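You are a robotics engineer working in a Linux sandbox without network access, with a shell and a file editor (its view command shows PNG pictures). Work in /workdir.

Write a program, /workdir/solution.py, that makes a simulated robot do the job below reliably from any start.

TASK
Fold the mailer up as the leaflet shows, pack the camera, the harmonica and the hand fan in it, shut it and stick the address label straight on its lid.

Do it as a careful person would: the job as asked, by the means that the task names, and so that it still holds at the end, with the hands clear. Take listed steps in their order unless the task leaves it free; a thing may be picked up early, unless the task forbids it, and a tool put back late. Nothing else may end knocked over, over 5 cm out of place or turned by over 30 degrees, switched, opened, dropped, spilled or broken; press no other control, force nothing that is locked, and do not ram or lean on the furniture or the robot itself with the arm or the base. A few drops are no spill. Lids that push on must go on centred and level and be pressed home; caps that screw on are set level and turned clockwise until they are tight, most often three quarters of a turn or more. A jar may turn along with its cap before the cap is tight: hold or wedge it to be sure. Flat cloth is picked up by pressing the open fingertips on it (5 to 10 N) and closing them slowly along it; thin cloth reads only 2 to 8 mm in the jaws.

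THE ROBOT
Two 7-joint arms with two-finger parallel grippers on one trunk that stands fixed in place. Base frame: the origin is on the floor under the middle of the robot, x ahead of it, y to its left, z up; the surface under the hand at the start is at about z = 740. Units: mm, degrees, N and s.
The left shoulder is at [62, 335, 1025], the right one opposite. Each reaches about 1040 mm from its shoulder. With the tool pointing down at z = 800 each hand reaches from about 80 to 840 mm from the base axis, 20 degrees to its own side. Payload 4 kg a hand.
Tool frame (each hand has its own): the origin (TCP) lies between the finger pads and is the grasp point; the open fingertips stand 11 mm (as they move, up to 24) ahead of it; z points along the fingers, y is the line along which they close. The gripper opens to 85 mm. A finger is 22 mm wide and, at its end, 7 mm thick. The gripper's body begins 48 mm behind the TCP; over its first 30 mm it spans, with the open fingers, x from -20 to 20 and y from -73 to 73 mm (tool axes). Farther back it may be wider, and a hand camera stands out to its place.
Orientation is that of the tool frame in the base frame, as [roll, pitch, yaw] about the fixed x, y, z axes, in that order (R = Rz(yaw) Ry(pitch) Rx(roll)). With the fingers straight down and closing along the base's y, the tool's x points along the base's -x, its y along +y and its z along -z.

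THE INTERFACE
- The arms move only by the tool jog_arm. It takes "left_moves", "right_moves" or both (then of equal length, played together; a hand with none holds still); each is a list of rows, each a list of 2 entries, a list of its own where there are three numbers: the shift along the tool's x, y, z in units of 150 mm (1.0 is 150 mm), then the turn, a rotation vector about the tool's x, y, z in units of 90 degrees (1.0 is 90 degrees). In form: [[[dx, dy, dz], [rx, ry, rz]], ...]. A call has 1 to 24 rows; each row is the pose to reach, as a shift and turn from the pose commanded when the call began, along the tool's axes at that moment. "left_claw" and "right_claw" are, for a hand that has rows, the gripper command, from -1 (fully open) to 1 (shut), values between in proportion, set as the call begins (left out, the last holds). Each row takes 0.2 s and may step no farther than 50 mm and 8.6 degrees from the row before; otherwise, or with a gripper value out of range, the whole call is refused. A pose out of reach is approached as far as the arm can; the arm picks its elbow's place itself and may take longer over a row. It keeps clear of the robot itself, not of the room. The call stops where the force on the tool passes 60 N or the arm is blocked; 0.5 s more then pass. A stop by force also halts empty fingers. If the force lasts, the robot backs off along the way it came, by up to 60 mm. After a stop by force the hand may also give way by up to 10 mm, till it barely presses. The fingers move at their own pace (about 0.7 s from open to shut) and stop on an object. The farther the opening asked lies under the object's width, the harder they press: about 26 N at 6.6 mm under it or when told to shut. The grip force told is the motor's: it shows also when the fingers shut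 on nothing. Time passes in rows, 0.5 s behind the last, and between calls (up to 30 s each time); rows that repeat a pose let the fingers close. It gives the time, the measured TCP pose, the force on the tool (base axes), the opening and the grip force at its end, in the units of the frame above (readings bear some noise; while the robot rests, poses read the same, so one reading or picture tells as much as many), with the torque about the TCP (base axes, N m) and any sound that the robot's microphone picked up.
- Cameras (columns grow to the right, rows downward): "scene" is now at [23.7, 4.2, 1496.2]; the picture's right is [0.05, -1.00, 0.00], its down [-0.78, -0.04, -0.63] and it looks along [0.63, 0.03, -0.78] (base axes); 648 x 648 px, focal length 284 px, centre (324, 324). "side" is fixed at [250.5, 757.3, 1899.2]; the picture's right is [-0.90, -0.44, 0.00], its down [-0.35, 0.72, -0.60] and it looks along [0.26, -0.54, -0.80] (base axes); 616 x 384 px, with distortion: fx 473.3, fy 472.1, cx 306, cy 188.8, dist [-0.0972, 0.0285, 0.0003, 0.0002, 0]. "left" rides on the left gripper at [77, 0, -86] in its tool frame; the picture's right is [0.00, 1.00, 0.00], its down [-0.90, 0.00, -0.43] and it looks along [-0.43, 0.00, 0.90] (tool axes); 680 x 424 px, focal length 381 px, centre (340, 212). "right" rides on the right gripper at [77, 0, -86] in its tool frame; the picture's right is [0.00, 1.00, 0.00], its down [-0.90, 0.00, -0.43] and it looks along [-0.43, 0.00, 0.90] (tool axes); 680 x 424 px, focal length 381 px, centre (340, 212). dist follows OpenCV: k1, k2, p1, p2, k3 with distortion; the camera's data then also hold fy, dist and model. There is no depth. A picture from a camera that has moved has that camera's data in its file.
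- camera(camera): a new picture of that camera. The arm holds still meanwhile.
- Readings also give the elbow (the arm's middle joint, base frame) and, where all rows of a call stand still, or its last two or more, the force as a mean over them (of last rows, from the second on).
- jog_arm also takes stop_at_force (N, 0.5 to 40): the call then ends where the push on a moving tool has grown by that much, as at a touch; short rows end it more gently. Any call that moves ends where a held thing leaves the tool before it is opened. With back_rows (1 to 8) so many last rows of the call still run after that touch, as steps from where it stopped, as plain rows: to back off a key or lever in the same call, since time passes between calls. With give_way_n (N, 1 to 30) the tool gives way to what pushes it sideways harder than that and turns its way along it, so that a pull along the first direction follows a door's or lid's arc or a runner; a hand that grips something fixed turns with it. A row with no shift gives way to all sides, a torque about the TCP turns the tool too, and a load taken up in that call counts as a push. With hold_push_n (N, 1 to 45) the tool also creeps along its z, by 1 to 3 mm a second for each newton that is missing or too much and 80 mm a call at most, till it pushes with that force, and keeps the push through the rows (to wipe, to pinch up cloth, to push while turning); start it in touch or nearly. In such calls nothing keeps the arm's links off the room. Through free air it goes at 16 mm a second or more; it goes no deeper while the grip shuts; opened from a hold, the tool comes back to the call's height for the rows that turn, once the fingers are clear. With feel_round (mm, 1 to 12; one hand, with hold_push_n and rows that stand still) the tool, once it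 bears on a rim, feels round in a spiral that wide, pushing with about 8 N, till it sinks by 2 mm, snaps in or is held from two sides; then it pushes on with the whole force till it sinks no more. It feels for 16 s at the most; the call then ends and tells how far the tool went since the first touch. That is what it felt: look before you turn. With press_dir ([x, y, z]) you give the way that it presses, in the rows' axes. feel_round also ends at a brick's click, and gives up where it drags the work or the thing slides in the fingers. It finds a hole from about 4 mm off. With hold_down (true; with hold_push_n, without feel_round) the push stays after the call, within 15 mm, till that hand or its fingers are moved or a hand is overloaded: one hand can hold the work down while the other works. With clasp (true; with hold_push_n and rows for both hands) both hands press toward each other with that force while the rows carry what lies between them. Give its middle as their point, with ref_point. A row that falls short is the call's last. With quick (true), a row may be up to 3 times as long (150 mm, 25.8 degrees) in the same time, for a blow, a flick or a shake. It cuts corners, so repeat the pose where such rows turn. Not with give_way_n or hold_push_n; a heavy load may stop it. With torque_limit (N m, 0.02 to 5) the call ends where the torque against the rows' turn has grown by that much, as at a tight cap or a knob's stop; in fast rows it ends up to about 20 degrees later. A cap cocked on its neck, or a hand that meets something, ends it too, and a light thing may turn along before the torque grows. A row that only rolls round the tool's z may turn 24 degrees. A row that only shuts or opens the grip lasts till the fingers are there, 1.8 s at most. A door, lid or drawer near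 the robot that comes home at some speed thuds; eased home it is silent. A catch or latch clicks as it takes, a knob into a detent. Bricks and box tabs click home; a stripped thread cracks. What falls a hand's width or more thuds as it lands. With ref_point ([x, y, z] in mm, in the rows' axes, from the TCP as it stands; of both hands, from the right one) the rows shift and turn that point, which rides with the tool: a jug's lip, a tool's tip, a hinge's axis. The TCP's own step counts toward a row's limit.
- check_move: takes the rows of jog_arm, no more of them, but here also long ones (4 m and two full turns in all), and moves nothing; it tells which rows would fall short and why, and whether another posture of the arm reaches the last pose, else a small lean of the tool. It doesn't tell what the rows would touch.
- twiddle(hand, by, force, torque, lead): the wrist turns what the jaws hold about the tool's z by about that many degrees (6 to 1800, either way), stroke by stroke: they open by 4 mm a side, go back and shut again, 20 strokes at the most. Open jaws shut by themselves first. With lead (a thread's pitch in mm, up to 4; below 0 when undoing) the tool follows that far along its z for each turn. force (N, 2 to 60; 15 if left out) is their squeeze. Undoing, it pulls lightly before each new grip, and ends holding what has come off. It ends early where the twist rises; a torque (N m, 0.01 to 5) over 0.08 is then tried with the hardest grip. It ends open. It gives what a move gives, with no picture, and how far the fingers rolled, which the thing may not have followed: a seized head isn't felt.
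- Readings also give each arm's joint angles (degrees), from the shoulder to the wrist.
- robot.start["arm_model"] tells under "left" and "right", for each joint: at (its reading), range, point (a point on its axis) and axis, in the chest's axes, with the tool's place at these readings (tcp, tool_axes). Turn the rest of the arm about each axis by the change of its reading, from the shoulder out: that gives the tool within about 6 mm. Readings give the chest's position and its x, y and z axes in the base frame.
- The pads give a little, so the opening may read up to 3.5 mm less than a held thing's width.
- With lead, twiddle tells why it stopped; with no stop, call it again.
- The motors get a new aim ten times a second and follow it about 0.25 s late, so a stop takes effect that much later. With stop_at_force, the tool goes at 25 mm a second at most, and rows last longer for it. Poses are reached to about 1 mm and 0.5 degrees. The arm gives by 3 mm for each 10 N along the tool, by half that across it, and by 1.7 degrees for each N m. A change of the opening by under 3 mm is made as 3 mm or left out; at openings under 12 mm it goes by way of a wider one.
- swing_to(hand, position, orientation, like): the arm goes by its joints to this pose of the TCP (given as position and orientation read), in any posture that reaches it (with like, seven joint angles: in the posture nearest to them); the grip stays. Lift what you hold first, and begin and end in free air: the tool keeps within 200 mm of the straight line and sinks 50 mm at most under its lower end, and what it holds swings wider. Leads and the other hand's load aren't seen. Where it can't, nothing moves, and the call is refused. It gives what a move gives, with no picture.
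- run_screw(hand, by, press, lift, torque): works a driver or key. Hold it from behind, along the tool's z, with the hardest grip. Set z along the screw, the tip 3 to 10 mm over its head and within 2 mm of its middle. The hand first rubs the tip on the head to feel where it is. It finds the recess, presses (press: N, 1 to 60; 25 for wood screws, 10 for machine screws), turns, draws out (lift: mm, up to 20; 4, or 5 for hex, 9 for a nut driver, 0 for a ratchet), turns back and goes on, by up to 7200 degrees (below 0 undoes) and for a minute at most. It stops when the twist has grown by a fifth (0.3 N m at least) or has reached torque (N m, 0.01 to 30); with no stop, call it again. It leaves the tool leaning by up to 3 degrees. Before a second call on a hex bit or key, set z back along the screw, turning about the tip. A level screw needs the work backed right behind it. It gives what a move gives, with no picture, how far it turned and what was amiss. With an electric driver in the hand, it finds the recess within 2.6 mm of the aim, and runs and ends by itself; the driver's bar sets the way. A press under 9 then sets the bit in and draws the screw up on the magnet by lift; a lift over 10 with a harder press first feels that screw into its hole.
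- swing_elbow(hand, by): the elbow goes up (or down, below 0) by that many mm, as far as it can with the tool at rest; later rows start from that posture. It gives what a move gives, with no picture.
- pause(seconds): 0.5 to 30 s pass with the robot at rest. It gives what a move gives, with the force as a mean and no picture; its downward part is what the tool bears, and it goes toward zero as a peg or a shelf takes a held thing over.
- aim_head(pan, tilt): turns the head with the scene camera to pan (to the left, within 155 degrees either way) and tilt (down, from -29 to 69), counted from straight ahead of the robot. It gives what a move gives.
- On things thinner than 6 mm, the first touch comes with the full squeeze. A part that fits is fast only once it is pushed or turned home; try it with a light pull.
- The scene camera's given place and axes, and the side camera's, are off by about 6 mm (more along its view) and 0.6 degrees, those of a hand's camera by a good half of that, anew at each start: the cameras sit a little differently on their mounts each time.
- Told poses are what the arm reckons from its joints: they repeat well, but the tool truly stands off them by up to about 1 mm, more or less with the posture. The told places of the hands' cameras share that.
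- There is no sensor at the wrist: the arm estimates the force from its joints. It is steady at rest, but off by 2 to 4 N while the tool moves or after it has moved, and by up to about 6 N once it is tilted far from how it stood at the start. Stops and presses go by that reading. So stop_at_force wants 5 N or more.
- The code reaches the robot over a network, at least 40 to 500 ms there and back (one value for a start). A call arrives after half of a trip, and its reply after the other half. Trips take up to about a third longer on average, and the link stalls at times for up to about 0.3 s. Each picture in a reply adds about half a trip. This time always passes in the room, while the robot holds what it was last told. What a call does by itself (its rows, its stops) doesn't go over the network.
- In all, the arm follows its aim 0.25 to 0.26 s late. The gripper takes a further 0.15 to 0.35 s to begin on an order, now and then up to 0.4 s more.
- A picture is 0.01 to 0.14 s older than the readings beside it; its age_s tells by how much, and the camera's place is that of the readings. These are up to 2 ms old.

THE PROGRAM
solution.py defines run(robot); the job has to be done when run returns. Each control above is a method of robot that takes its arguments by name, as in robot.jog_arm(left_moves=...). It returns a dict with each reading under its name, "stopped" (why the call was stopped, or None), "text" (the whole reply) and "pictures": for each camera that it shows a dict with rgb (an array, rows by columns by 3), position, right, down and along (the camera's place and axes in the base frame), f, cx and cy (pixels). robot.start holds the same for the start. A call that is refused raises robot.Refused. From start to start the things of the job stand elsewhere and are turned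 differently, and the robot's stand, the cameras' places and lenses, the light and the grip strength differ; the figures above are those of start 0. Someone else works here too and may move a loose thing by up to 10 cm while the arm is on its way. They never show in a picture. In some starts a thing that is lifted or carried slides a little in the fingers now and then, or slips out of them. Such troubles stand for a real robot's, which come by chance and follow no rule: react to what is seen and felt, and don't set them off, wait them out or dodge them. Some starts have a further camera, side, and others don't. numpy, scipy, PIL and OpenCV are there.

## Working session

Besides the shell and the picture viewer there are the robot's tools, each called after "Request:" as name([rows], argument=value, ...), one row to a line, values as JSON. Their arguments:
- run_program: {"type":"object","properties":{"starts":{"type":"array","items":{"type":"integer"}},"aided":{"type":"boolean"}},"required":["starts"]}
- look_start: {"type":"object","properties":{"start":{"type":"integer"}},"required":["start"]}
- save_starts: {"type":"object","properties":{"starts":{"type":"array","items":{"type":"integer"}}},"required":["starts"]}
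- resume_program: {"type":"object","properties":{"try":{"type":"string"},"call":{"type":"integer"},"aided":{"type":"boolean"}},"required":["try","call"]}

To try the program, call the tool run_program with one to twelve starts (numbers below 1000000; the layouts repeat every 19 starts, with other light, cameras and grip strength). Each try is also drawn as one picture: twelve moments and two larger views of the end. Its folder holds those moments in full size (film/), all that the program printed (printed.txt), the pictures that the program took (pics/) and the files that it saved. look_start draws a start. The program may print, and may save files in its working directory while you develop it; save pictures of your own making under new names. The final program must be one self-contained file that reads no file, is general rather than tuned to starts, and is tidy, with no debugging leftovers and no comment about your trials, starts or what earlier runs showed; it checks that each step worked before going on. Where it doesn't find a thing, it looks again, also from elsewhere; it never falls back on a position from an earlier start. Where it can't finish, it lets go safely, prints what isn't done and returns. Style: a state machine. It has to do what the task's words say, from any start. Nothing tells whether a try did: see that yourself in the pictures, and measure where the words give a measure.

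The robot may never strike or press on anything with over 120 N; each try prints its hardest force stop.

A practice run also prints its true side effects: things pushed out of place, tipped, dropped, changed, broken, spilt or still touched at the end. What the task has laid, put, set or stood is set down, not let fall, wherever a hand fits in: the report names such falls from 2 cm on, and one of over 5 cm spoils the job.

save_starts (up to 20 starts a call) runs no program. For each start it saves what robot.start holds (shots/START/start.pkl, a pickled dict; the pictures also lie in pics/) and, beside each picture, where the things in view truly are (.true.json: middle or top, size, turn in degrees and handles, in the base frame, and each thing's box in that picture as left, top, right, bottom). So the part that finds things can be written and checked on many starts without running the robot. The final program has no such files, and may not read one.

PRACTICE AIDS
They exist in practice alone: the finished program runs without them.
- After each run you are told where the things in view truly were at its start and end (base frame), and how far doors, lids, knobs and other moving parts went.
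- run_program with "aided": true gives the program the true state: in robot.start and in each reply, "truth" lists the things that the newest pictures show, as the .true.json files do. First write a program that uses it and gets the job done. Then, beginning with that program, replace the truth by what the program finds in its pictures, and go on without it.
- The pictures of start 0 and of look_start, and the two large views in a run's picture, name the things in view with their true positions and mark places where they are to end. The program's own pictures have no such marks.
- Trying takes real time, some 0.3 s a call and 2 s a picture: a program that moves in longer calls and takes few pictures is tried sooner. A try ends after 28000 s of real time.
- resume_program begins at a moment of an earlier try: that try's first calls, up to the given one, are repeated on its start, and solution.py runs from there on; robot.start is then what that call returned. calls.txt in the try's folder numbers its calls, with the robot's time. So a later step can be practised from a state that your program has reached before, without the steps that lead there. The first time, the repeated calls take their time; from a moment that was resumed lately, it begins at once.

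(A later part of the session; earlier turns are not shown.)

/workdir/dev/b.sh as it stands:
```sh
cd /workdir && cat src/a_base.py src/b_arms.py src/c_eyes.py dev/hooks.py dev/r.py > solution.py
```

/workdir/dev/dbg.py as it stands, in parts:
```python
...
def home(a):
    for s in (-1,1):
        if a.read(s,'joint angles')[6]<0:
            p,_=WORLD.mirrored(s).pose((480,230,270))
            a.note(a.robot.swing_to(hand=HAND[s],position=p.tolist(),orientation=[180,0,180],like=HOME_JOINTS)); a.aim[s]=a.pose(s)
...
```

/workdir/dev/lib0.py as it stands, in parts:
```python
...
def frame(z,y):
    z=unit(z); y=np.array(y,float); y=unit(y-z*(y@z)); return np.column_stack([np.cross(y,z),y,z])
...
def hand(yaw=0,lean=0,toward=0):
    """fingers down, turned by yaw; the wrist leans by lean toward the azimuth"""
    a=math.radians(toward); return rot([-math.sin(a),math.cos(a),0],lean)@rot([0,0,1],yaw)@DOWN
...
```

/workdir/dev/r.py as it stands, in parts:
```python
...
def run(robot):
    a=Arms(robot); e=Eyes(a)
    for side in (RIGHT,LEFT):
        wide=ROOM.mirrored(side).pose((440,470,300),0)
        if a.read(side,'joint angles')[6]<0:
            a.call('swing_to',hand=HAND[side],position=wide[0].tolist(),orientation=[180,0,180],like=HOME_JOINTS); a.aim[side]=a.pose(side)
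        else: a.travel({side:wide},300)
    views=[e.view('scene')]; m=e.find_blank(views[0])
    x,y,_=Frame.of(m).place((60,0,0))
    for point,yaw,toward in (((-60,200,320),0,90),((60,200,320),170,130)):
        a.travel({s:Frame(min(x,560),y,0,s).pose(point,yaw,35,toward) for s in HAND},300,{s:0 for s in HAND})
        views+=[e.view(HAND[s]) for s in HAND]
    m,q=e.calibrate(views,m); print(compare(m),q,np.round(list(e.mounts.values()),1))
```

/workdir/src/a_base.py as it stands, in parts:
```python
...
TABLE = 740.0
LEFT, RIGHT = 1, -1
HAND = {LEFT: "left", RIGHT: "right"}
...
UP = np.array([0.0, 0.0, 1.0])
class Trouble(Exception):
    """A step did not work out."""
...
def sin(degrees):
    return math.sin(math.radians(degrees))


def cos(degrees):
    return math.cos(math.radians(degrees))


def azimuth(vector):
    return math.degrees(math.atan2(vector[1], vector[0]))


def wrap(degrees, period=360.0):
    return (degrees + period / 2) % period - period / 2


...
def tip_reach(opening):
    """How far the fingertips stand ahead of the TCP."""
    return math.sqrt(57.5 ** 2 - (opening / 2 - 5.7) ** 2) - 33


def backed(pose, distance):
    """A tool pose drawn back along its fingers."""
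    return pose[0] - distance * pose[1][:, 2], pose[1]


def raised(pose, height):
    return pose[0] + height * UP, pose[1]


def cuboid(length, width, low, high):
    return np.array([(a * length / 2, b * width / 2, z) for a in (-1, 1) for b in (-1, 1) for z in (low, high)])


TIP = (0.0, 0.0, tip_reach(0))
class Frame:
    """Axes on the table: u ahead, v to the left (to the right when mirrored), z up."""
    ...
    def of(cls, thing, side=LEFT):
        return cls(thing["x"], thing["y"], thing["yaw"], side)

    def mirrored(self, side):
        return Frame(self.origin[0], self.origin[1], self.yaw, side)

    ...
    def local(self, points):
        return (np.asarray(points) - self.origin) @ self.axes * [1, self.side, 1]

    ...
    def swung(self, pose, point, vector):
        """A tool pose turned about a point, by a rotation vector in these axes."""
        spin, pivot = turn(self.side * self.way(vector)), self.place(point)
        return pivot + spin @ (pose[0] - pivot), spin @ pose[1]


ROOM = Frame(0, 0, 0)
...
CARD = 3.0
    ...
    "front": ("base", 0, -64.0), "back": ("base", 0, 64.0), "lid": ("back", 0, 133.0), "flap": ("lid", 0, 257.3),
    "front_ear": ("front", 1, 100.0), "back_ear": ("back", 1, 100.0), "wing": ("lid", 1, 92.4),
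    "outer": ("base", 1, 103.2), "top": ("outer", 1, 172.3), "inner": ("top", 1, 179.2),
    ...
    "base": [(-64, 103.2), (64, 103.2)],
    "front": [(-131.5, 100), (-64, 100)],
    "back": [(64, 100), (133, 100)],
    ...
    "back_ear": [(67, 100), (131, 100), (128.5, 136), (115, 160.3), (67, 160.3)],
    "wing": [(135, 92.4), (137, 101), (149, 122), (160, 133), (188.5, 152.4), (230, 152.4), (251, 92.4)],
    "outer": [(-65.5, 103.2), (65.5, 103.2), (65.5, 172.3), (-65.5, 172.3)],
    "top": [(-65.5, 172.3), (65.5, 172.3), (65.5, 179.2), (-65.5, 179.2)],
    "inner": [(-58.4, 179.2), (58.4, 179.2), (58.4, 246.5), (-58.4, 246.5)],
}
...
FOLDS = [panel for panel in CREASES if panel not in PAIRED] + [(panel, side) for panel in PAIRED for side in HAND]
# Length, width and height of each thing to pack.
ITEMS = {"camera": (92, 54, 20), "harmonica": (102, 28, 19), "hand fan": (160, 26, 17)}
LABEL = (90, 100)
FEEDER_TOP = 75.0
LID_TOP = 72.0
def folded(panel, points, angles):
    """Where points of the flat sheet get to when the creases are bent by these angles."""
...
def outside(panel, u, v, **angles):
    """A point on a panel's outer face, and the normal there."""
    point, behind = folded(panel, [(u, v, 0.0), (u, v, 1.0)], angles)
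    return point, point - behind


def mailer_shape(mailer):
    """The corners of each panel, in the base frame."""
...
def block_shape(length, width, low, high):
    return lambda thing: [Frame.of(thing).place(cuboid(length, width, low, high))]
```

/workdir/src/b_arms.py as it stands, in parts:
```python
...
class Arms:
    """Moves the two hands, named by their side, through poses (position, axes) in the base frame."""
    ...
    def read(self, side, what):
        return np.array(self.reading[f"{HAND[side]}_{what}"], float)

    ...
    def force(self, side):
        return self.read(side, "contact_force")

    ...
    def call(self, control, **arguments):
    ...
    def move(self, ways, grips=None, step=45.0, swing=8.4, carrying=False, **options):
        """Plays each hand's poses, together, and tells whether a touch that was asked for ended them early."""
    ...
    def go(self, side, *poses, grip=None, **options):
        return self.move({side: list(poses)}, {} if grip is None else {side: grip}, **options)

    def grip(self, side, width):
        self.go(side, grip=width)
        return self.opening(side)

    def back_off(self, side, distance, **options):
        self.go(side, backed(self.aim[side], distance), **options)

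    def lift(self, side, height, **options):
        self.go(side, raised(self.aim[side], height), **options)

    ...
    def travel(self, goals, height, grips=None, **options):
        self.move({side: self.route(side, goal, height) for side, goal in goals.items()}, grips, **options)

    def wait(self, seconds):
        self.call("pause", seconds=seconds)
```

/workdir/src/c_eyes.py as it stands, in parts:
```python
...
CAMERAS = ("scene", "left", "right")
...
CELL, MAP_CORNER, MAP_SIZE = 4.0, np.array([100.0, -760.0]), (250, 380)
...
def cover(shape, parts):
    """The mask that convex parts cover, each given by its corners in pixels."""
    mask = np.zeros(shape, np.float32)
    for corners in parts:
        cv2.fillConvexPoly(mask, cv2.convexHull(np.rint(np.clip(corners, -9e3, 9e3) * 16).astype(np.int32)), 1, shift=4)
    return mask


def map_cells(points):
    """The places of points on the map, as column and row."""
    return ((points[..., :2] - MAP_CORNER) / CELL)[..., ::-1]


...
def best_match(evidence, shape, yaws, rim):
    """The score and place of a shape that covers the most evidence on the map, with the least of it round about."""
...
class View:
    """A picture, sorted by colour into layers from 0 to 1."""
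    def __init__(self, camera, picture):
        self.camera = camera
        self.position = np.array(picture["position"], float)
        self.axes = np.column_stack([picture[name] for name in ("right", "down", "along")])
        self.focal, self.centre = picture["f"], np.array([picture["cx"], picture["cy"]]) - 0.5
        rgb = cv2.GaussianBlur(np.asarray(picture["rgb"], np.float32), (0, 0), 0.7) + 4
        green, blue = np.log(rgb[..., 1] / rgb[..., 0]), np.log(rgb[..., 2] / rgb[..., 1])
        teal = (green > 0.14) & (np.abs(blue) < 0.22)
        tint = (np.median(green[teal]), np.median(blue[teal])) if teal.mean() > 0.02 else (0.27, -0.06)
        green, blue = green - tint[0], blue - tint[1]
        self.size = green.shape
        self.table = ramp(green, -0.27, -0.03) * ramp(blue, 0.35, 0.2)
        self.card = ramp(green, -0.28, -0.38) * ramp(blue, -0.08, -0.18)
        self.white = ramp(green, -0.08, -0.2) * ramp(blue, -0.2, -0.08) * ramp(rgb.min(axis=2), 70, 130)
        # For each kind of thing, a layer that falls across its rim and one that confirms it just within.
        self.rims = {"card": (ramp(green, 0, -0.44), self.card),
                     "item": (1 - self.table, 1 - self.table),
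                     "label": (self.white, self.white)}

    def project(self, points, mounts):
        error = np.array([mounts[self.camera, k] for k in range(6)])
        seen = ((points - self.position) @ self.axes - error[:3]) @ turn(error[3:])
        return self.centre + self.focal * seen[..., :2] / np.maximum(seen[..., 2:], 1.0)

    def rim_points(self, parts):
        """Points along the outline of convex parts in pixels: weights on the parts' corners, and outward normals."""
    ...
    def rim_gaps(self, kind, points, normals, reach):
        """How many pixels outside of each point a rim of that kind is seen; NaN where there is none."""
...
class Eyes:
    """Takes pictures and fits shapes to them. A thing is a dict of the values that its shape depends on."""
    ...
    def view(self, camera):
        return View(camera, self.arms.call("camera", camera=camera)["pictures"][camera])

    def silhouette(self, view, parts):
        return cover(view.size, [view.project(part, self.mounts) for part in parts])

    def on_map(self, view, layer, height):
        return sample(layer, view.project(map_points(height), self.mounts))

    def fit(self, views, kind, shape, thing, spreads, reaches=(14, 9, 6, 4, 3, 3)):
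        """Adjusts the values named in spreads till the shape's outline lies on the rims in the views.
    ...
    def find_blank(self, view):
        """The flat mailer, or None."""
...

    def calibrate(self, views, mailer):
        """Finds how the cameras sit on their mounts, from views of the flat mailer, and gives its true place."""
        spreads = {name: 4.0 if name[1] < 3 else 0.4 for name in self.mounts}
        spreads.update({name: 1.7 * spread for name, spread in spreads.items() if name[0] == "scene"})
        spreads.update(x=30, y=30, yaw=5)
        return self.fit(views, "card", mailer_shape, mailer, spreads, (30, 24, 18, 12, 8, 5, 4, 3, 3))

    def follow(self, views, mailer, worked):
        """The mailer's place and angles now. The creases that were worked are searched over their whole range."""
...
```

```bash
cd /workdir; cat > dev/off.py <<'P'
import sys,pickle,time,glob,json,os
from PIL import Image
MOCK=1
for f in ('a_base','b_arms','c_eyes'): exec(open(f'/workdir/src/{f}.py').read())
exec(open('/workdir/dev/hooks.py').read())
def pic(f):
    d=json.load(open(f[:-4]+'.json')); d['rgb']=np.array(Image.open(f).convert('RGB')); return d
def load(run):
    """pictures that the program took, each with the log entry of its call"""
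    d=glob.glob(f'/workdir/runs/{run}')[0]; L=[json.loads(l) for l in open(d+'/log.jsonl')]
    cams=[e for e in L if e['control']=='camera']; F=[f for f in sorted(glob.glob(d+'/pics/*.png'),key=lambda f:int(os.path.basename(f).split('_')[0])) if '/000_' not in f]
    for e,f in zip(cams,F[-len(cams):]): e['file']=f; assert e['camera'] in f,(f,e['camera'])
    return cams,L
def view(e): v=View(e['camera'],pic(e['file'])); v.rgb=pic(e['file'])['rgb']; return v
def draw(eyes,v,parts,k=1,kind='card'):
    im=cv2.resize(v.rgb,None,fx=k,fy=k,interpolation=cv2.INTER_CUBIC)
    P=[v.project(p,eyes.mounts) for p in parts]; w,n=v.rim_points(P)
    if len(w):
        p=w@np.vstack(P); g=v.rim_gaps(kind,p,n,5)
        for q,gg in zip(p,g): cv2.circle(im,tuple(np.rint((q+.5)*k-.5).astype(int).tolist()),1,(255,0,0) if not np.isfinite(gg) else (255,255,0) if abs(gg)>1.5 else (0,0,255),-1)
    return im
def sheet(ims,cols=2,out='/workdir/v/a.png'):
    h=max(i.shape[0] for i in ims); w=max(i.shape[1] for i in ims); W=np.zeros((h*((len(ims)+cols-1)//cols),w*cols,3),np.uint8)
    for j,i in enumerate(ims): W[j//cols*h:j//cols*h+i.shape[0],j%cols*w:j%cols*w+i.shape[1]]=i
    Image.fromarray(W).save(out)
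CENT={'mailer':(0,0),'mailer back wall':(98.6,0),'mailer front wall':(-98.1,0),'mailer lid':(195.4,0),'mailer tuck flap':(288.6,0)}
for sd,sg in (('left',1),('right',-1)):
    for n,(u,v) in {'back ear':(97.2,128.9),'front ear':(-97.2,128.9),'inner wall':(0,213.2),'lid wing':(196,118.4),'outer wall':(0,137.9),'wall top':(0,175.9)}.items(): CENT[f'mailer {sd} {n}']=(u,sg*v)
def true_flat(T):
    flat=[t for n,t in T.items() if n in CENT and t['centre'][2]<742.5]
    A=np.array([CENT[t['name']] for t in flat],float); c=np.array([t['centre'][:2] for t in flat],float)
    za=(A-A.mean(0))@[1,1j]; zc=(c-c.mean(0))@[1,1j]; w=(zc*za.conj()).sum(); w/=abs(w)
    o=c.mean(0)@[1,1j]-w*(A.mean(0)@[1,1j])
    return o.real,o.imag,np.degrees(np.angle(w))
def calibrated(cams):
    V=[view(e) for e in cams[:5]]; e=Eyes(None); m=e.find_blank(V[0]); m,q=e.calibrate(V,m); return e,m,q,V
P
cat > dev/t_cal.py <<'P'
exec(open('/workdir/dev/off.py').read())
R={}
for run in sys.argv[1:]:
    cams,L=load(run); e,m,q,V=calibrated(cams); T={t['name']:t for c in cams[:5] for t in c['truth']}; x,y,yaw=true_flat(T)
    print(run,'%.1f %.1f %.2f q%.2f'%(m['x']-x,m['y']-y,m['yaw']-yaw,q),np.round(list(e.mounts.values()),1)[[2,8,14]])
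    parts=mailer_shape(m); F=Frame.of(m)
    for v in V:
        P=[v.project(p,e.mounts) for p in parts]; w,n=v.rim_points(P); g=v.rim_gaps('card',w@np.vstack(P),n,5); W=w@np.vstack(parts)
        mm=g*np.linalg.norm(W-v.position,axis=1)/v.focal
        for ww,d,p in zip(w,mm,F.local(W)):
            if np.isfinite(d):
                C=F.local(np.vstack(parts))[np.nonzero(ww)[0]]; k=tuple(sorted((int(round(c[0])),int(round(abs(c[1])))) for c in C))
                R.setdefault(k,{}).setdefault(('s' if v.camera=='scene' else 'h')+('T' if p[2]>1.5 else 'B'),[]).append(d)
for k in sorted(R): print(k,' '.join('%s %.1f(%d)'%(c,np.median(d),len(d)) for c,d in sorted(R[k].items()) if len(d)>8))
sheet([draw(e,v,parts) for v in V[1:]])
P
python3 dev/t_cal.py 060_start4 060_start9 060_start13
```

```text
060_start4 1.6 -0.0 -0.15 q0.77 [ 9.1 -0.6  1. ]
060_start9 0.7 -0.8 0.35 q0.76 [-2.1  5.2  3.9]
060_start13 1.3 -0.1 0.25 q0.67 [9.1 1.8 9.2]
((-132, 100), (-132, 100)) hB -0.0(55) hT 0.6(102) sB 0.6(26)
((-131, 100), (-128, 136)) hB -0.2(18) hT -0.6(26)
((-128, 136), (-115, 160)) hB -1.0(14) hT -0.7(21)
((-115, 160), (-67, 160)) hB -0.4(23) hT -0.2(60) sT -0.4(11)
((-66, 103), (-66, 172)) 
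((-66, 103), (-65, 172)) hB -0.4(9)
((-66, 172), (-66, 179)) 
((-66, 172), (-65, 103)) 
((-66, 172), (-65, 179)) 
((-66, 179), (-65, 172)) 
((-66, 179), (65, 179)) 
((-65, 172), (-65, 179)) 
((-65, 179), (65, 179)) 
((-65, 179), (66, 179)) 
((-58, 179), (-58, 246)) hB 1.4(52) hT 0.6(16) sB 0.9(17)
((-58, 179), (-58, 247)) hB 0.5(48) hT 1.5(46)
((-58, 246), (58, 246)) hB 0.2(65) hT -0.1(102) sT -0.5(18)
((-58, 246), (58, 247)) hT -0.2(19) sB -0.5(9)
((-58, 247), (58, 246)) hT 0.5(79)
((-58, 247), (58, 247)) hB -0.1(34) hT 0.2(80) sT -0.5(16)
((58, 179), (58, 246)) hB 1.5(57) hT 2.6(77) sT 2.1(13)
((58, 179), (58, 247)) hB 1.9(53) hT 2.0(70) sT 1.4(15)
((65, 103), (66, 172)) 
((65, 172), (65, 179)) 
((65, 172), (66, 103)) 
((65, 179), (66, 172)) 
((66, 103), (66, 172)) hT 1.2(11)
((66, 172), (66, 179)) 
((67, 160), (115, 160)) hB -0.6(83) hT -0.2(101) sT -0.3(12)
((115, 160), (128, 136)) hB -0.5(15) hT 0.4(31)
((115, 160), (129, 136)) hB -0.4(16) hT -0.3(38)
((128, 136), (131, 100)) hB -0.2(18) hT 1.0(32)
((129, 136), (131, 100)) hB 1.1(16) hT 0.2(44)
((133, 92), (257, 92)) hT 0.4(11)
((137, 101), (149, 122)) hB 1.6(45) hT 1.6(22)
((149, 122), (160, 133)) hB 0.4(28) hT 0.5(22)
((160, 133), (188, 152)) hB 0.5(51) hT 0.7(48)
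((160, 133), (189, 152)) hB 0.2(12) hT 0.4(10)
((188, 152), (230, 152)) hB -0.5(64) hT -0.1(62)
((189, 152), (230, 152)) hT 0.0(18)
((230, 152), (251, 92)) hB -0.4(27) hT -0.0(196) sT -0.1(22)
((257, 87), (300, 88)) hB 0.1(22) hT 0.6(29)
((257, 88), (300, 87)) hB -0.2(26) hT 0.7(17)
((257, 88), (300, 88)) hB 0.4(25) hT 0.0(22)
((257, 92), (257, 92)) 
((300, 87), (310, 85)) 
((300, 88), (310, 85)) hB -0.1(10)
((310, 85), (317, 77)) 
((310, 85), (317, 78)) 
((317, 77), (320, 67)) 
((317, 77), (320, 68)) 
((317, 78), (320, 68)) hT 0.1(10)
((320, 67), (320, 68)) hT 0.0(133) sT -0.0(17)
((320, 68), (320, 68)) hT 0.3(78) sT -0.0(10)
```

View /workdir/v/a.png

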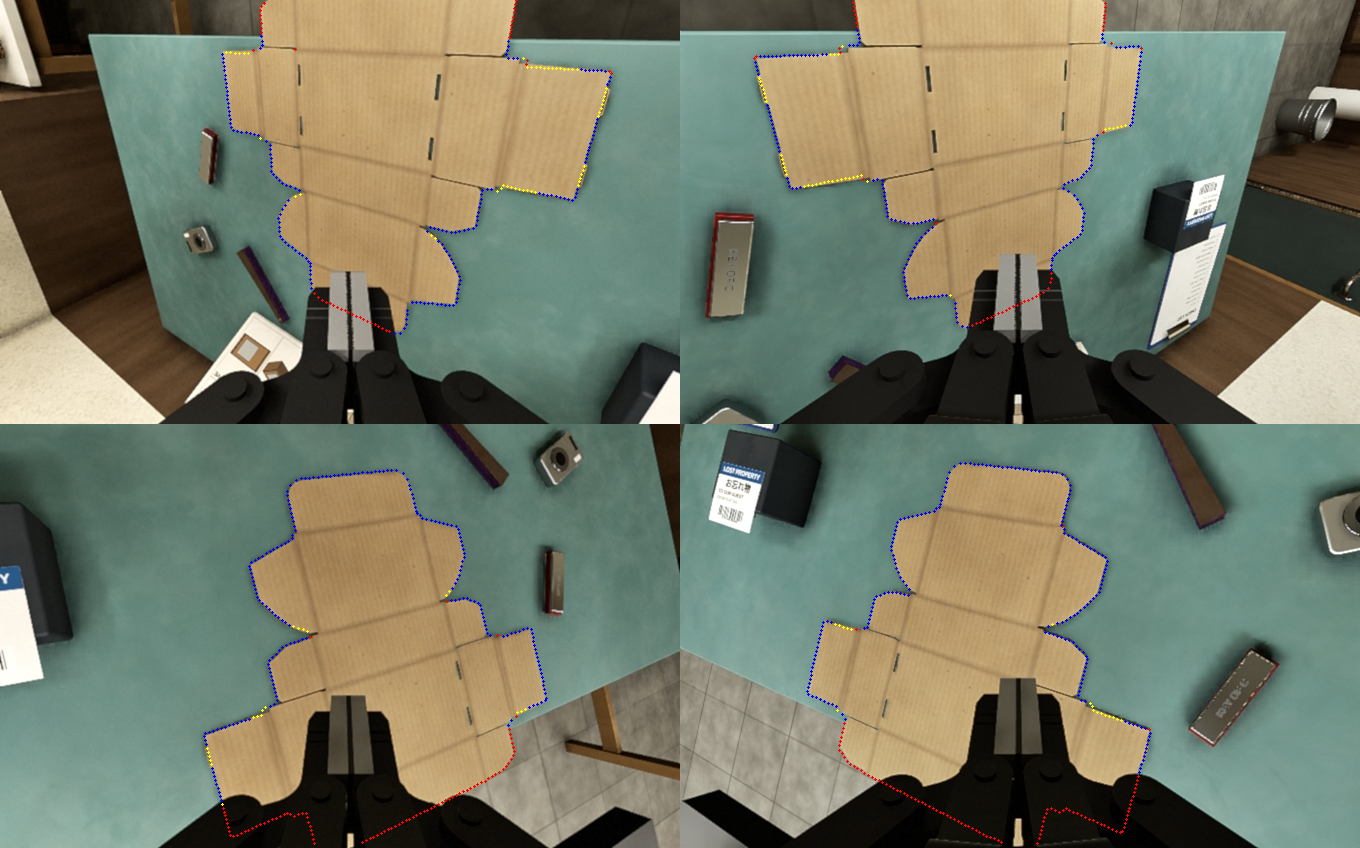

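```bash
cd /workdir; python3 - <<'P'
s=open('src/a_base.py').read()
s=s.replace('(137, 101), (149, 122), (160, 133), (188.5, 152.4)','(137, 101), (142, 113), (149, 122.5), (160, 133.5), (188.5, 152.4)')
s=s.replace('[(-65.5, 103.2), (65.5, 103.2), (65.5, 172.3), (-65.5, 172.3)]','[(-66, 103.2), (66, 103.2), (66, 172.3), (-66, 172.3)]')
s=s.replace('[(-65.5, 172.3), (65.5, 172.3), (65.5, 179.2), (-65.5, 179.2)]','[(-60, 172.3), (60, 172.3), (60, 179.2), (-60, 179.2)]')
s=s.replace('[(-58.4, 179.2), (58.4, 179.2), (58.4, 246.5), (-58.4, 246.5)]','[(-60, 179.2), (60, 179.2), (60, 246), (-60, 246)]')
s=s.replace('"front": [(-131.5, 100)','"front": [(-132, 100)')
s+='''def held_label_shape(hand):
    """The label hanging straight from a tool pose, by where on it the fingertips are and the slant of the fingers."""
    def shape(hold):
        tip, to_wrist, to_camera = hand[0] + hand[1] @ TIP, -hand[1][:, 2], hand[1][:, 0]
        to_tab = sin(hold["slant"]) * to_camera - cos(hold["slant"]) * to_wrist
        to_left = sin(hold["slant"]) * to_wrist + cos(hold["slant"]) * to_camera
        corners = cuboid(*LABEL, 0, 0)[::2, :2] - [hold["along"], hold["across"]]
        return [tip + corners @ [to_tab, to_left]]
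    return shape


def finger_shape(hand, opening):
    """Roughly, the two fingers of a tool pose."""
    tip, inner = tip_reach(opening), opening / 2
    slices = ((tip + 3, 14, inner - 2, inner + 11), (tip - 36, 16, inner - 4, inner + 26), (-50, 23, 0, 78))
    return [hand[0] + np.array([(a * x, b * y, z) for z, x, *ys in pair for y in ys for a in (-1, 1)]) @ hand[1].T
            for b in (-1, 1) for pair in (slices[:2], slices[1:])]


'''
open('src/a_base.py','w').write(s)
s=open('src/c_eyes.py').read()
s=s.replace('''        return View(camera, self.arms.call("camera", camera=camera)["pictures"][camera])
''','''        view = View(camera, self.arms.call("camera", camera=camera)["pictures"][camera])
        for side in HAND:
            if HAND[side] == camera:
                view.hide(self.silhouette(view, finger_shape(self.arms.pose(side), self.arms.opening(side))))
        return view
''')
s=s.replace('''    def project(self, points, mounts):''','''    def hide(self, mask):
        """Keeps the masked pixels from being taken for an item."""
        self.other[mask > 0] = math.nan

    def project(self, points, mounts):''')
s=s.replace('''        # For each kind of thing, a layer''','''        self.other = 1 - self.table
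        # For each kind of thing, a layer''')
s=s.replace('''"item": (1 - self.table, 1 - self.table),''','''"item": (self.other, self.other),''')
s=s.replace('''    def calibrate(''','''    def find_label(self, view):
        """The label on its feeder, or None. All of it is white but for its print and a band along its far edge."""
        white = np.nan_to_num(self.on_map(view, view.white, FEEDER_TOP))
        evidence = 2 * cv2.morphologyEx(white, cv2.MORPH_CLOSE, np.ones((7, 7))) - 1
        plain = cuboid(LABEL[0] - 20, LABEL[1], 0, 0) - [10, 0, 0]
        score, place = best_match(evidence, lambda thing: [Frame.of(thing).place(plain)], range(-75, 76, 3), 20)
        if score < 0.7:
            return None
        shape = block_shape(*LABEL, FEEDER_TOP, FEEDER_TOP)
        return self.fit([view], "label", shape, place, {"x": 8, "y": 8, "yaw": 4}, (8, 6, 4, 3, 3))[0]

    def likeness(self, view, parts):
        """From 0 to 1: how well the parts cover something that has bare table all round it."""
        inner = self.silhouette(view, parts)
        width = max(2, int(8 * view.focal / np.linalg.norm(parts[0][0] - view.position)))
        ring = cv2.dilate(inner, cv2.getStructuringElement(cv2.MORPH_ELLIPSE, (2 * width + 1,) * 2)) - inner
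        seen = [view.other[(mask > 0) & np.isfinite(view.other)] for mask in (inner, ring)]
        return float(seen[0].mean() - seen[1].mean()) if min(map(len, seen)) > 0.4 * ring.sum() > 0 else 0.0

    def find_item(self, view, name):
        """An item lying on the table, or None."""
        length, width, height = ITEMS[name]
        evidence = np.nan_to_num(self.on_map(view, 2 * view.other - 1, height / 2))
        best = (0.8, None)
        for _ in range(4):
            score, place = best_match(evidence, block_shape(length + 6, width + 6, 0, 0), range(-90, 90, 6), 14)
            if score < 0.35:
                break
            shape = block_shape(length, width, 0, height)
            place = self.fit([view], "item", shape, place, {"x": 8, "y": 8, "yaw": 6}, (10, 6, 4, 3, 3))[0]
            best = max(best, (self.likeness(view, shape(place)), place), key=lambda entry: entry[0])
            evidence *= 1 - cover(MAP_SIZE, [map_cells(block_shape(length + 20, width + 20, 0, 0)(place)[0])])
        return best[1]

    def calibrate(''')
open('src/c_eyes.py','w').write(s)
P
cat > src/d_poses.py <<'P'
# ---------------------------------------------------------------------------------------------------- poses
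# Each takes the mailer's frame, mirrored for the right hand.

def pinch_front(box, v, angle, depth=27, lean=0):
    """Fingers on both faces of the front wall, which stands at an angle."""
    return box.swung(box.pose((-64, v, 69 - depth), 90, lean, 90), (-64, v, CARD / 2), (0, angle - 90, 0))


def under_front(box, angle, radius, lean, opening=38, up=0, height=0):
    """The open hand's near finger against the front wall's underside, so far up from its tip."""
    point = outside("front", -64 - radius, 35, front=angle)[0]
    return box.pose(point + height * UP, 90, lean, 180, (0, opening / 2, tip_reach(opening) - up))


def behind_lid(box, angle, v=99):
    """Fingertips under the lid's wing, with the back wall at an angle."""
    radius, lean, toward = (np.interp(angle, [17, 40, 60, 90, 112, 140], row) for row in (
        [130, 130, 126, 120, 120, 120], [74, 76, 72, 60, 52, 40], [90, 82, 72, 65, 60, 60]))
    return box.touch(outside("back", 64 + radius, v, back=angle), 90, lean, toward)


def behind_side(box, angle, yaw=90):
    """Fingertips behind the three panels of a side wall, which stand in line at an angle."""
    spot = outside("inner", -20 * angle / 90, 225, outer=angle)
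    return box.touch(spot, yaw, np.interp(angle, [35, 55, 90], [56, 58, 30]), np.interp(angle, [40, 90], [90, 105]))


def pinch_lid(box, depth=26, **angles):
    """Fingers on both faces of the lid's upper corner."""
    way = np.array([cos(55), sin(55), 0])
    tip = np.array([254, 90, CARD / 2]) - depth * way
    tip, wrist, camera = folded("lid", [tip, tip + way, tip + [way[1], -way[0], 0]], angles)
    return box.pinch(tip, wrist - tip, camera - tip)


def pinch_flap(box, lid, flap=0, depth=28):
    """Fingers on both faces of the tuck flap, with the back wall upright."""
    way = np.array([cos(25), sin(25), 0])
    tip = np.array([320 - depth, 35, CARD / 2])
    angles = {"back": 90, "lid": lid, "flap": flap}
    tip, wrist, camera = folded("flap", [tip, tip + way, tip + [way[1], -way[0], 0]], angles)
    return box.pinch(tip, wrist - tip, camera - tip)


def pinch_tab(frame, point, slope, slant):
    """Fingers on both faces of the label's near edge, which slopes up toward the robot.

    At a slant of 90 they lie along that edge, from the left; at 180 they come straight at it."""
    to_tab, to_left = np.array([-cos(slope), 0, sin(slope)]), np.array([0.0, 1.0, 0.0])
    return frame.pinch(point, sin(slant) * to_left - cos(slant) * to_tab, sin(slant) * to_tab + cos(slant) * to_left)


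def wrist_of(pose):
    return backed(pose, 309.5)[0]


def shoulder_of(side):
    return np.array([62.0, 335.0 * side, 1025.0])


def over(side, point, yaw, opening):
    """Fingertips at a point in the base frame, pointing down or leaning as little as the arm's reach asks for."""
    toward = azimuth(shoulder_of(side) - point)
    for lean in range(0, 45, 2):
        pose = ROOM.pose(ROOM.local(point), yaw, lean, toward, (0, 0, tip_reach(opening)))
        if np.linalg.norm(wrist_of(pose) - shoulder_of(side)) < 700:
            break
    return pose


P
cat > src/e_job.py <<'P'
# ---------------------------------------------------------------------------------------------------- the job

HOME_JOINTS = [5.0, 30.0, -30.0, 75.0, 15.0, 80.0, 145.0]
# Where each item goes in the box: u, v, the height that it rests on, and the yaw of its length.
PACKING = {"camera": (3, 24, CARD, 0), "harmonica": (3, -33, CARD, 0), "hand fan": (-8, 0, CARD + 20, 90)}


def require(condition, complaint):
    if not condition:
        raise Trouble(complaint)


def apart(thing, other, period=360):
    """How far two places lie apart, with a degree counting as a millimetre."""
    return math.hypot(thing["x"] - other["x"], thing["y"] - other["y"], wrap(thing["yaw"] - other["yaw"], period))


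class Job:
    """What is known of the things, and the action of each state."""

    def __init__(self, robot):
        self.arms = Arms(robot)
        self.eyes = Eyes(self.arms)
        self.mailer = self.label = self.spot = None
        self.holding = {}

    # ---- looking and holding

    def box(self, side=LEFT):
        return Frame.of(self.mailer, side)

    def park(self, *sides, height=150):
        """Takes hands to their places beside the mailer, from where their cameras see it."""
        goals = {side: Frame(self.mailer["x"], self.mailer["y"], 0, side).pose((-25, 215, 300), 0, 40, 90) for side in sides}
        away = {side: goal for side, goal in goals.items() if np.linalg.norm(goal[0] - self.arms.aim[side][0]) > 30}
        if away:
            self.arms.travel(away, height, dict.fromkeys(away, 0))

    def look(self, expected=None, hands=None):
        """Brings the mailer's place up to date, and the angles of creases that were worked since the last look."""
        expected = expected or {}
        hands = [side for side in HAND if side not in self.holding] if hands is None else hands
        self.park(*hands)
        views = [self.eyes.view(camera) for camera in ("scene", *(HAND[side] for side in hands))]
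        self.mailer, _ = self.eyes.follow(views, {**self.mailer, **expected}, list(expected))

    def pinch(self, side, what):
        width = self.arms.grip(side, 0)
        self.holding[side] = what
        require(1.5 < width < 5.5, f"the {what} is not in the fingers")

    def let_go(self, side, opening=45):
        if self.holding.pop(side, None):
            self.arms.grip(side, opening)
            self.arms.back_off(side, 70)

    def hold_front(self, side, lean=15):
        """Pinches the front wall upright with that hand, which keeps the mailer from sliding."""
        if self.holding.get(side) == "front wall":
            return
        if self.holding.get(-side) == "front wall":
            self.let_go(-side)
            self.look()
        box, v, angle = self.box(side), 55 - (lean - 15) * 0.3, self.mailer["front"]
        self.arms.travel({side: pinch_front(box, v, angle, -10, lean)}, 110, {side: 40})
        self.arms.go(side, pinch_front(box, v, angle, 27, lean), step=15)
        self.pinch(side, "front wall")
        self.arms.go(side, pinch_front(box, v, 90, 27, lean), step=12, swing=5)
        self.mailer["front"] = 90.0

    def press(self, side, u, v, yaw, lean, toward, depth=8, drag=(0, 0, 0)):
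        """Holds the flat mailer down with the fingertips, and takes the sideways strain out of the arm."""
        arms, box = self.arms, self.box(side)
        above, near, down = (box.pose((u, v, z), yaw, lean, toward) for z in (40, 12, -depth))
        arms.travel({side: above}, 100, {side: 0})
        arms.go(side, near, down, step=6)
        strain = (arms.force(side) - box.way(drag)) * [1, 1, 0]
        arms.go(side, (down[0] + 0.5 * strain, down[1]), step=4)
        self.holding[side] = "base"

    def release(self, side):
        self.holding.pop(side)
        self.arms.lift(side, 25, step=12)
        self.arms.back_off(side, 50)

    def slide(self, side, spot):
        """Slides the mailer by the pinched front wall."""
        arms, box, goal = self.arms, self.box(), Frame.of(spot)
        position, axes = arms.aim[side]
        held = goal.place(box.local(position)), goal.axes @ box.axes.T @ axes
        arms.go(side, raised(arms.aim[side], 3), raised(held, 3), held, step=12, swing=3)
        self.mailer.update(spot)

    # ---- getting ready

    def clear_view(self):
        """Takes both hands out to the sides, with the wrists in the posture that the job needs."""
        arms = self.arms
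        for side in (RIGHT, LEFT):
            aside = ROOM.mirrored(side).pose((440, 470, 300))
            if arms.read(side, "joint angles")[6] < 0:
                arms.call("swing_to", hand=HAND[side], position=aside[0].tolist(), orientation=[180, 0, 180], like=HOME_JOINTS)
                arms.aim[side] = arms.pose(side)
            else:
                arms.travel({side: aside}, 300)

    def search(self, find, sides):
        """Looks over the table with the hands' cameras, place by place, till something is found."""
        for side in sides:
            for x, y in ((430, 330), (640, 330), (430, 120), (640, 120), (430, 520), (640, 520), (300, 330)):
                self.arms.travel({side: over(side, np.array([x, side * y, TABLE + 300]), 0, 85)}, 300, {side: 85})
                thing = find(self.eyes.view(HAND[side]))
                if thing:
                    return thing
            self.arms.travel({side: ROOM.mirrored(side).pose((440, 470, 300))}, 300)
        return None

    def survey(self):
        """Finds the mailer and the label, calibrates the cameras, and picks the spot to fold the mailer on."""
        arms, eyes = self.arms, self.eyes
        self.clear_view()
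        views = [eyes.view("scene")]
        mailer = eyes.find_blank(views[0]) or self.search(eyes.find_blank, HAND)
        require(mailer, "the mailer was not found")
        x, y, _ = Frame.of(mailer).place((60, 0, 0))
        for point, yaw, toward in (((60, 200, 320), 170, 130), ((-60, 200, 320), 0, 90)):
            goals = {side: Frame(min(x, 560), y, 0, side).pose(point, yaw, 35, toward) for side in HAND}
            arms.travel(goals, 300, dict.fromkeys(HAND, 0))
            views += [eyes.view(HAND[side]) for side in HAND]
        self.mailer, found = eyes.calibrate(views, mailer)
        require(found > 0.4, "the views of the mailer do not agree")
        self.label = eyes.find_label(views[0]) or self.search(eyes.find_label, [LEFT])
        require(self.label, "the label was not found")
        self.spot = choose_spot(eyes.obstacles(views[0], self.mailer), self.mailer, self.label)

    # ---- folding the box

    def raise_front(self):
        """Scoops up the front wall, slides the mailer to its spot by it, and creases it."""
        arms = self.arms
        if self.mailer["front"] > 55:
            self.hold_front(LEFT, lean=0)
        else:
            self.gather_front()
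        self.park(RIGHT)
        self.slide(LEFT, self.spot)
        self.look({"front": 90.0})
        require(apart(self.mailer, self.spot) < 25, "the mailer did not follow the hand")
        box, held = self.box(), arms.aim[LEFT]
        angles = [*range(97, 133, 7), *range(124, 67, -8)]
        arms.go(LEFT, *(box.swung(held, (-64, 0, CARD / 2), (0, angle - 90, 0)) for angle in angles))
        self.mailer["front"] = 68.0

    def gather_front(self):
        """Gets a finger under the front wall and leads it up into the jaws, while the other hand holds the base."""
        arms = self.arms
        for _ in range(3):
            box, toward = self.box(), 90 - max(0, -self.mailer["yaw"])
            arms.travel({RIGHT: box.mirrored(RIGHT).pose((35, -20, 40), toward + 90, 42, toward),
                         LEFT: under_front(box, 0, 73, 6.5, height=45)}, 120, {LEFT: 38, RIGHT: 0})
            seen = self.mailer["front"] < 10 and self.eyes.find_blank(self.eyes.view("scene"))
            if not seen or apart(seen, self.mailer) < 6:
                break
            self.mailer = seen
            self.look()
        self.press(RIGHT, 35, -20, toward + 90, 42, toward, depth=12, drag=(5, 0, 0))
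        angle = self.mailer["front"]
        if angle < 10:
            arms.go(LEFT, *(under_front(box, 0, 73, 6.5, height=height) for height in (6, -4)), step=6)
            arms.go(LEFT, under_front(box, 0, 55.5, 6.5, height=-4), *(under_front(box, a, 55.5, 6.5) for a in (0, 6)), step=3)
            scoop = ((14, 55.5, 7), (22, 56, 9), (30, 57, 11), (38, 58, 12), (46, 59, 12))
            arms.go(LEFT, *(under_front(box, *key) for key in scoop), step=5)
            arms.go(LEFT, under_front(box, 34, 70, 12), under_front(box, 26, 80, 12), step=15)
            angle = 17
        arms.grip(LEFT, 60)
        lead = [(angle - 2, 76, 12)] + [(a, np.interp(a, [25, 55], [61, 65]), np.interp(a, [30, 55], [12, 3]))
                                        for a in np.linspace(angle - 2, 55, 5)]
        arms.go(LEFT, *(under_front(box, *key, 60, 15) for key in lead), pinch_front(box, 35, 90), step=6)
        self.pinch(LEFT, "front wall")
        self.mailer["front"] = 90.0
        self.release(RIGHT)
        arms.back_off(RIGHT, 100)

    def raise_back(self):
        """Tips the mailer to get a finger under the lid, and bends the back wall up by the lid."""
        arms = self.arms
        angle = max(17, self.mailer["back"] - 8)
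        if angle == 17:
            self.hold_front(LEFT, lean=0)
            box, held = self.box(), arms.aim[LEFT]
            tipped = [box.swung(held, (0, 247, 0), (-roll, 0, 0)) for roll in (5, 10, 14)]
            arms.go(LEFT, *tipped, step=15)
            arms.travel({RIGHT: behind_lid(self.box(RIGHT), angle, 180)}, 120, {RIGHT: 0})
            arms.go(RIGHT, behind_lid(self.box(RIGHT), angle), step=20)
            arms.go(LEFT, *tipped[1::-1], held, step=12)
            self.let_go(LEFT, 40)
            self.press(LEFT, -10, 20, 0, 22, 140)
            self.look({"back": 17.0}, hands=[])
            box = self.box(RIGHT)
            arms.go(RIGHT, *(behind_lid(box, a) for a in [*range(24, 105, 8), *range(98, 25, -8)]))
            self.release(LEFT)
            angle = 26
        else:
            self.let_go(LEFT)
            arms.travel({RIGHT: behind_lid(self.box(RIGHT), angle, 200)}, 120, {RIGHT: 0})
            arms.go(RIGHT, behind_lid(self.box(RIGHT), angle), step=20)
        self.press(LEFT, -5, 182, 0, 35, 90)
        self.look({"back": angle + 15}, hands=[])
        box = self.box(RIGHT)
        arms.go(RIGHT, *(behind_lid(box, a) for a in [*np.arange(angle + 6, 105, 8), *np.linspace(110, 142, 6)]))
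        arms.wait(2.5)
        arms.go(RIGHT, *(behind_lid(box, a) for a in range(134, 49, -6)), behind_lid(box, 48, 200))
        self.release(LEFT)
        self.look({"back": 65.0, "front": 68.0})
        require(self.mailer["back"] > 55, "the back wall does not stay up")

    def set_front(self):
        """Bends the front wall far over, so that it springs back to upright."""
        arms = self.arms
        self.press(LEFT, 28, 0, 0, 40, 95)
        self.look(hands=[])
        box = self.box(RIGHT)

        def push(angle, radius=57):
            return box.touch(outside("front", -64 - radius, 35, front=angle), 270, np.interp(angle, [70, 150], [20, 15]), 180)

        start = min(50, self.mailer["front"] - 15)
        arms.travel({RIGHT: box.pose((-90, 190, 130), 180, 10, 120)}, 130, {RIGHT: 0})
        arms.travel({RIGHT: push(start, 62)}, 130)
        arms.go(RIGHT, *(push(angle) for angle in [*np.arange(start + 12, 143, 8), *range(145, 175, 3)]))
        arms.wait(2)
        arms.go(RIGHT, *(push(angle) for angle in range(166, 75, -6)), push(76, 110))
        self.release(LEFT)
        arms.travel({RIGHT: box.pose((-40, 260, 150), 120, 30, 90)}, 150)
        self.look({"front": 90.0})
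        require(self.mailer["front"] > 78, "the front wall does not stay up")

    def fold_ears(self, side):
        """Folds that side's two ears far over, so that they spring back to square."""
        arms = self.arms
        self.hold_front(-side)
        box, wall = self.box(side), self.mailer["back"]

        def back(angle, gap=0):
            spot = outside("back_ear", 100, 144, back=wall - np.interp(angle, [0, 40], [0, 6]), back_ear=angle)
            return box.touch(spot, 0, 55, np.interp(angle, [60, 150], [88, 112]), gap)

        def front(angle):
            return box.touch(outside("front_ear", -102, 144, front=90, front_ear=angle), 0, 15, 90)

        if self.mailer["back_ear", side] < 60:
            arms.travel({side: backed(back(0, 18), 45)}, 150, {side: 0})
            arms.go(side, back(0, 18), step=20)
            arms.go(side, *(back(angle) for angle in [*range(0, 151, 10), *range(138, 50, -12)]), back(54, 25))
        if self.mailer["front_ear", side] < 60:
            arms.travel({side: front(-60)}, 100, {side: 0})
            arms.go(side, *(front(angle) for angle in range(-50, 171, 11)))
            arms.wait(2)
            arms.go(side, *(front(angle) for angle in range(160, 60, -10)))
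            arms.lift(side, 70)
        self.look({("back_ear", side): 80.0, ("front_ear", side): 90.0})
        require(min(self.mailer["back_ear", side], self.mailer["front_ear", side]) > 60, "an ear does not stay in")

    def raise_side(self, side):
        """Tips the mailer to get a finger under that side's wall, and bends it up."""
        arms = self.arms
        self.hold_front(-side)
        box, held = self.box(side), arms.aim[-side]
        pivot = 247 if self.mailer["outer", -side] < 15 else 104
        roll = math.degrees(math.asin(118 / (pivot + 247)))
        end = (pivot + 247) * cos(roll) - pivot
        tipped = [box.swung(held, (0, -pivot, 0), (roll * share, 0, 0)) for share in (0.25, 0.5, 0.75, 1)]
        arms.travel({side: box.pose((0, end + 50, 140), 90, 55, 90)}, 150, {side: 0})
        arms.go(-side, *tipped, step=15, swing=4)
        arms.go(side, box.pose((0, end + 22, 76), 90, 55, 90), box.pose((0, end - 22, 60), 90, 55, 90), step=20)
        arms.move({-side: [*tipped[2::-1], held], side: [behind_side(box, 35)]}, step=8, swing=3)
        arms.go(side, *(behind_side(box, angle) for angle in range(40, 91, 5)))
        arms.wait(1)
        arms.go(side, *(behind_side(box, angle) for angle in range(82, 33, -8)))
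        arms.back_off(side, 60)
        self.look({("outer", side): 44.0})
        require(self.mailer["outer", side] > 36, "a side wall does not stay up")

    def hold_lid(self, side):
        """Pinches the lid and pulls the back wall upright by it, pressing the mailer on the table."""
        arms = self.arms
        self.hold_front(-side)
        box, wall = self.box(side), self.mailer["back"]
        resting = {"back": wall, "lid": self.mailer["lid"]}

        def held(angle, sink=0):
            return raised(pinch_lid(box, back=angle, lid=min(0, 82 - angle)), -sink)

        arms.travel({side: pinch_lid(box, -25, **resting)}, 200, {side: 60})
        arms.go(side, pinch_lid(box, **resting), step=15)
        self.pinch(side, "lid")
        arms.go(side, *(held(angle) for angle in np.linspace(wall, 95, 7)))
        for sink in range(4, 13, 2):
            arms.go(side, held(95, sink))
            if arms.force(side)[2] > 18:
                break
        arms.go(side, held(101, sink), step=3)
        self.mailer.update(back=90.0, lid=-8.0)
        self.let_go(-side)

    def lock_side(self, side):
        """Rolls that side's inner wall in till its tabs click home; the first while the back wall is held upright."""
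        arms = self.arms
        if self.mailer["inner", -side] < 70:
            if side in self.holding or self.holding.get(-side) != "lid":
                self.hold_lid(-side)
        else:
            self.hold_front(-side, lean=38)
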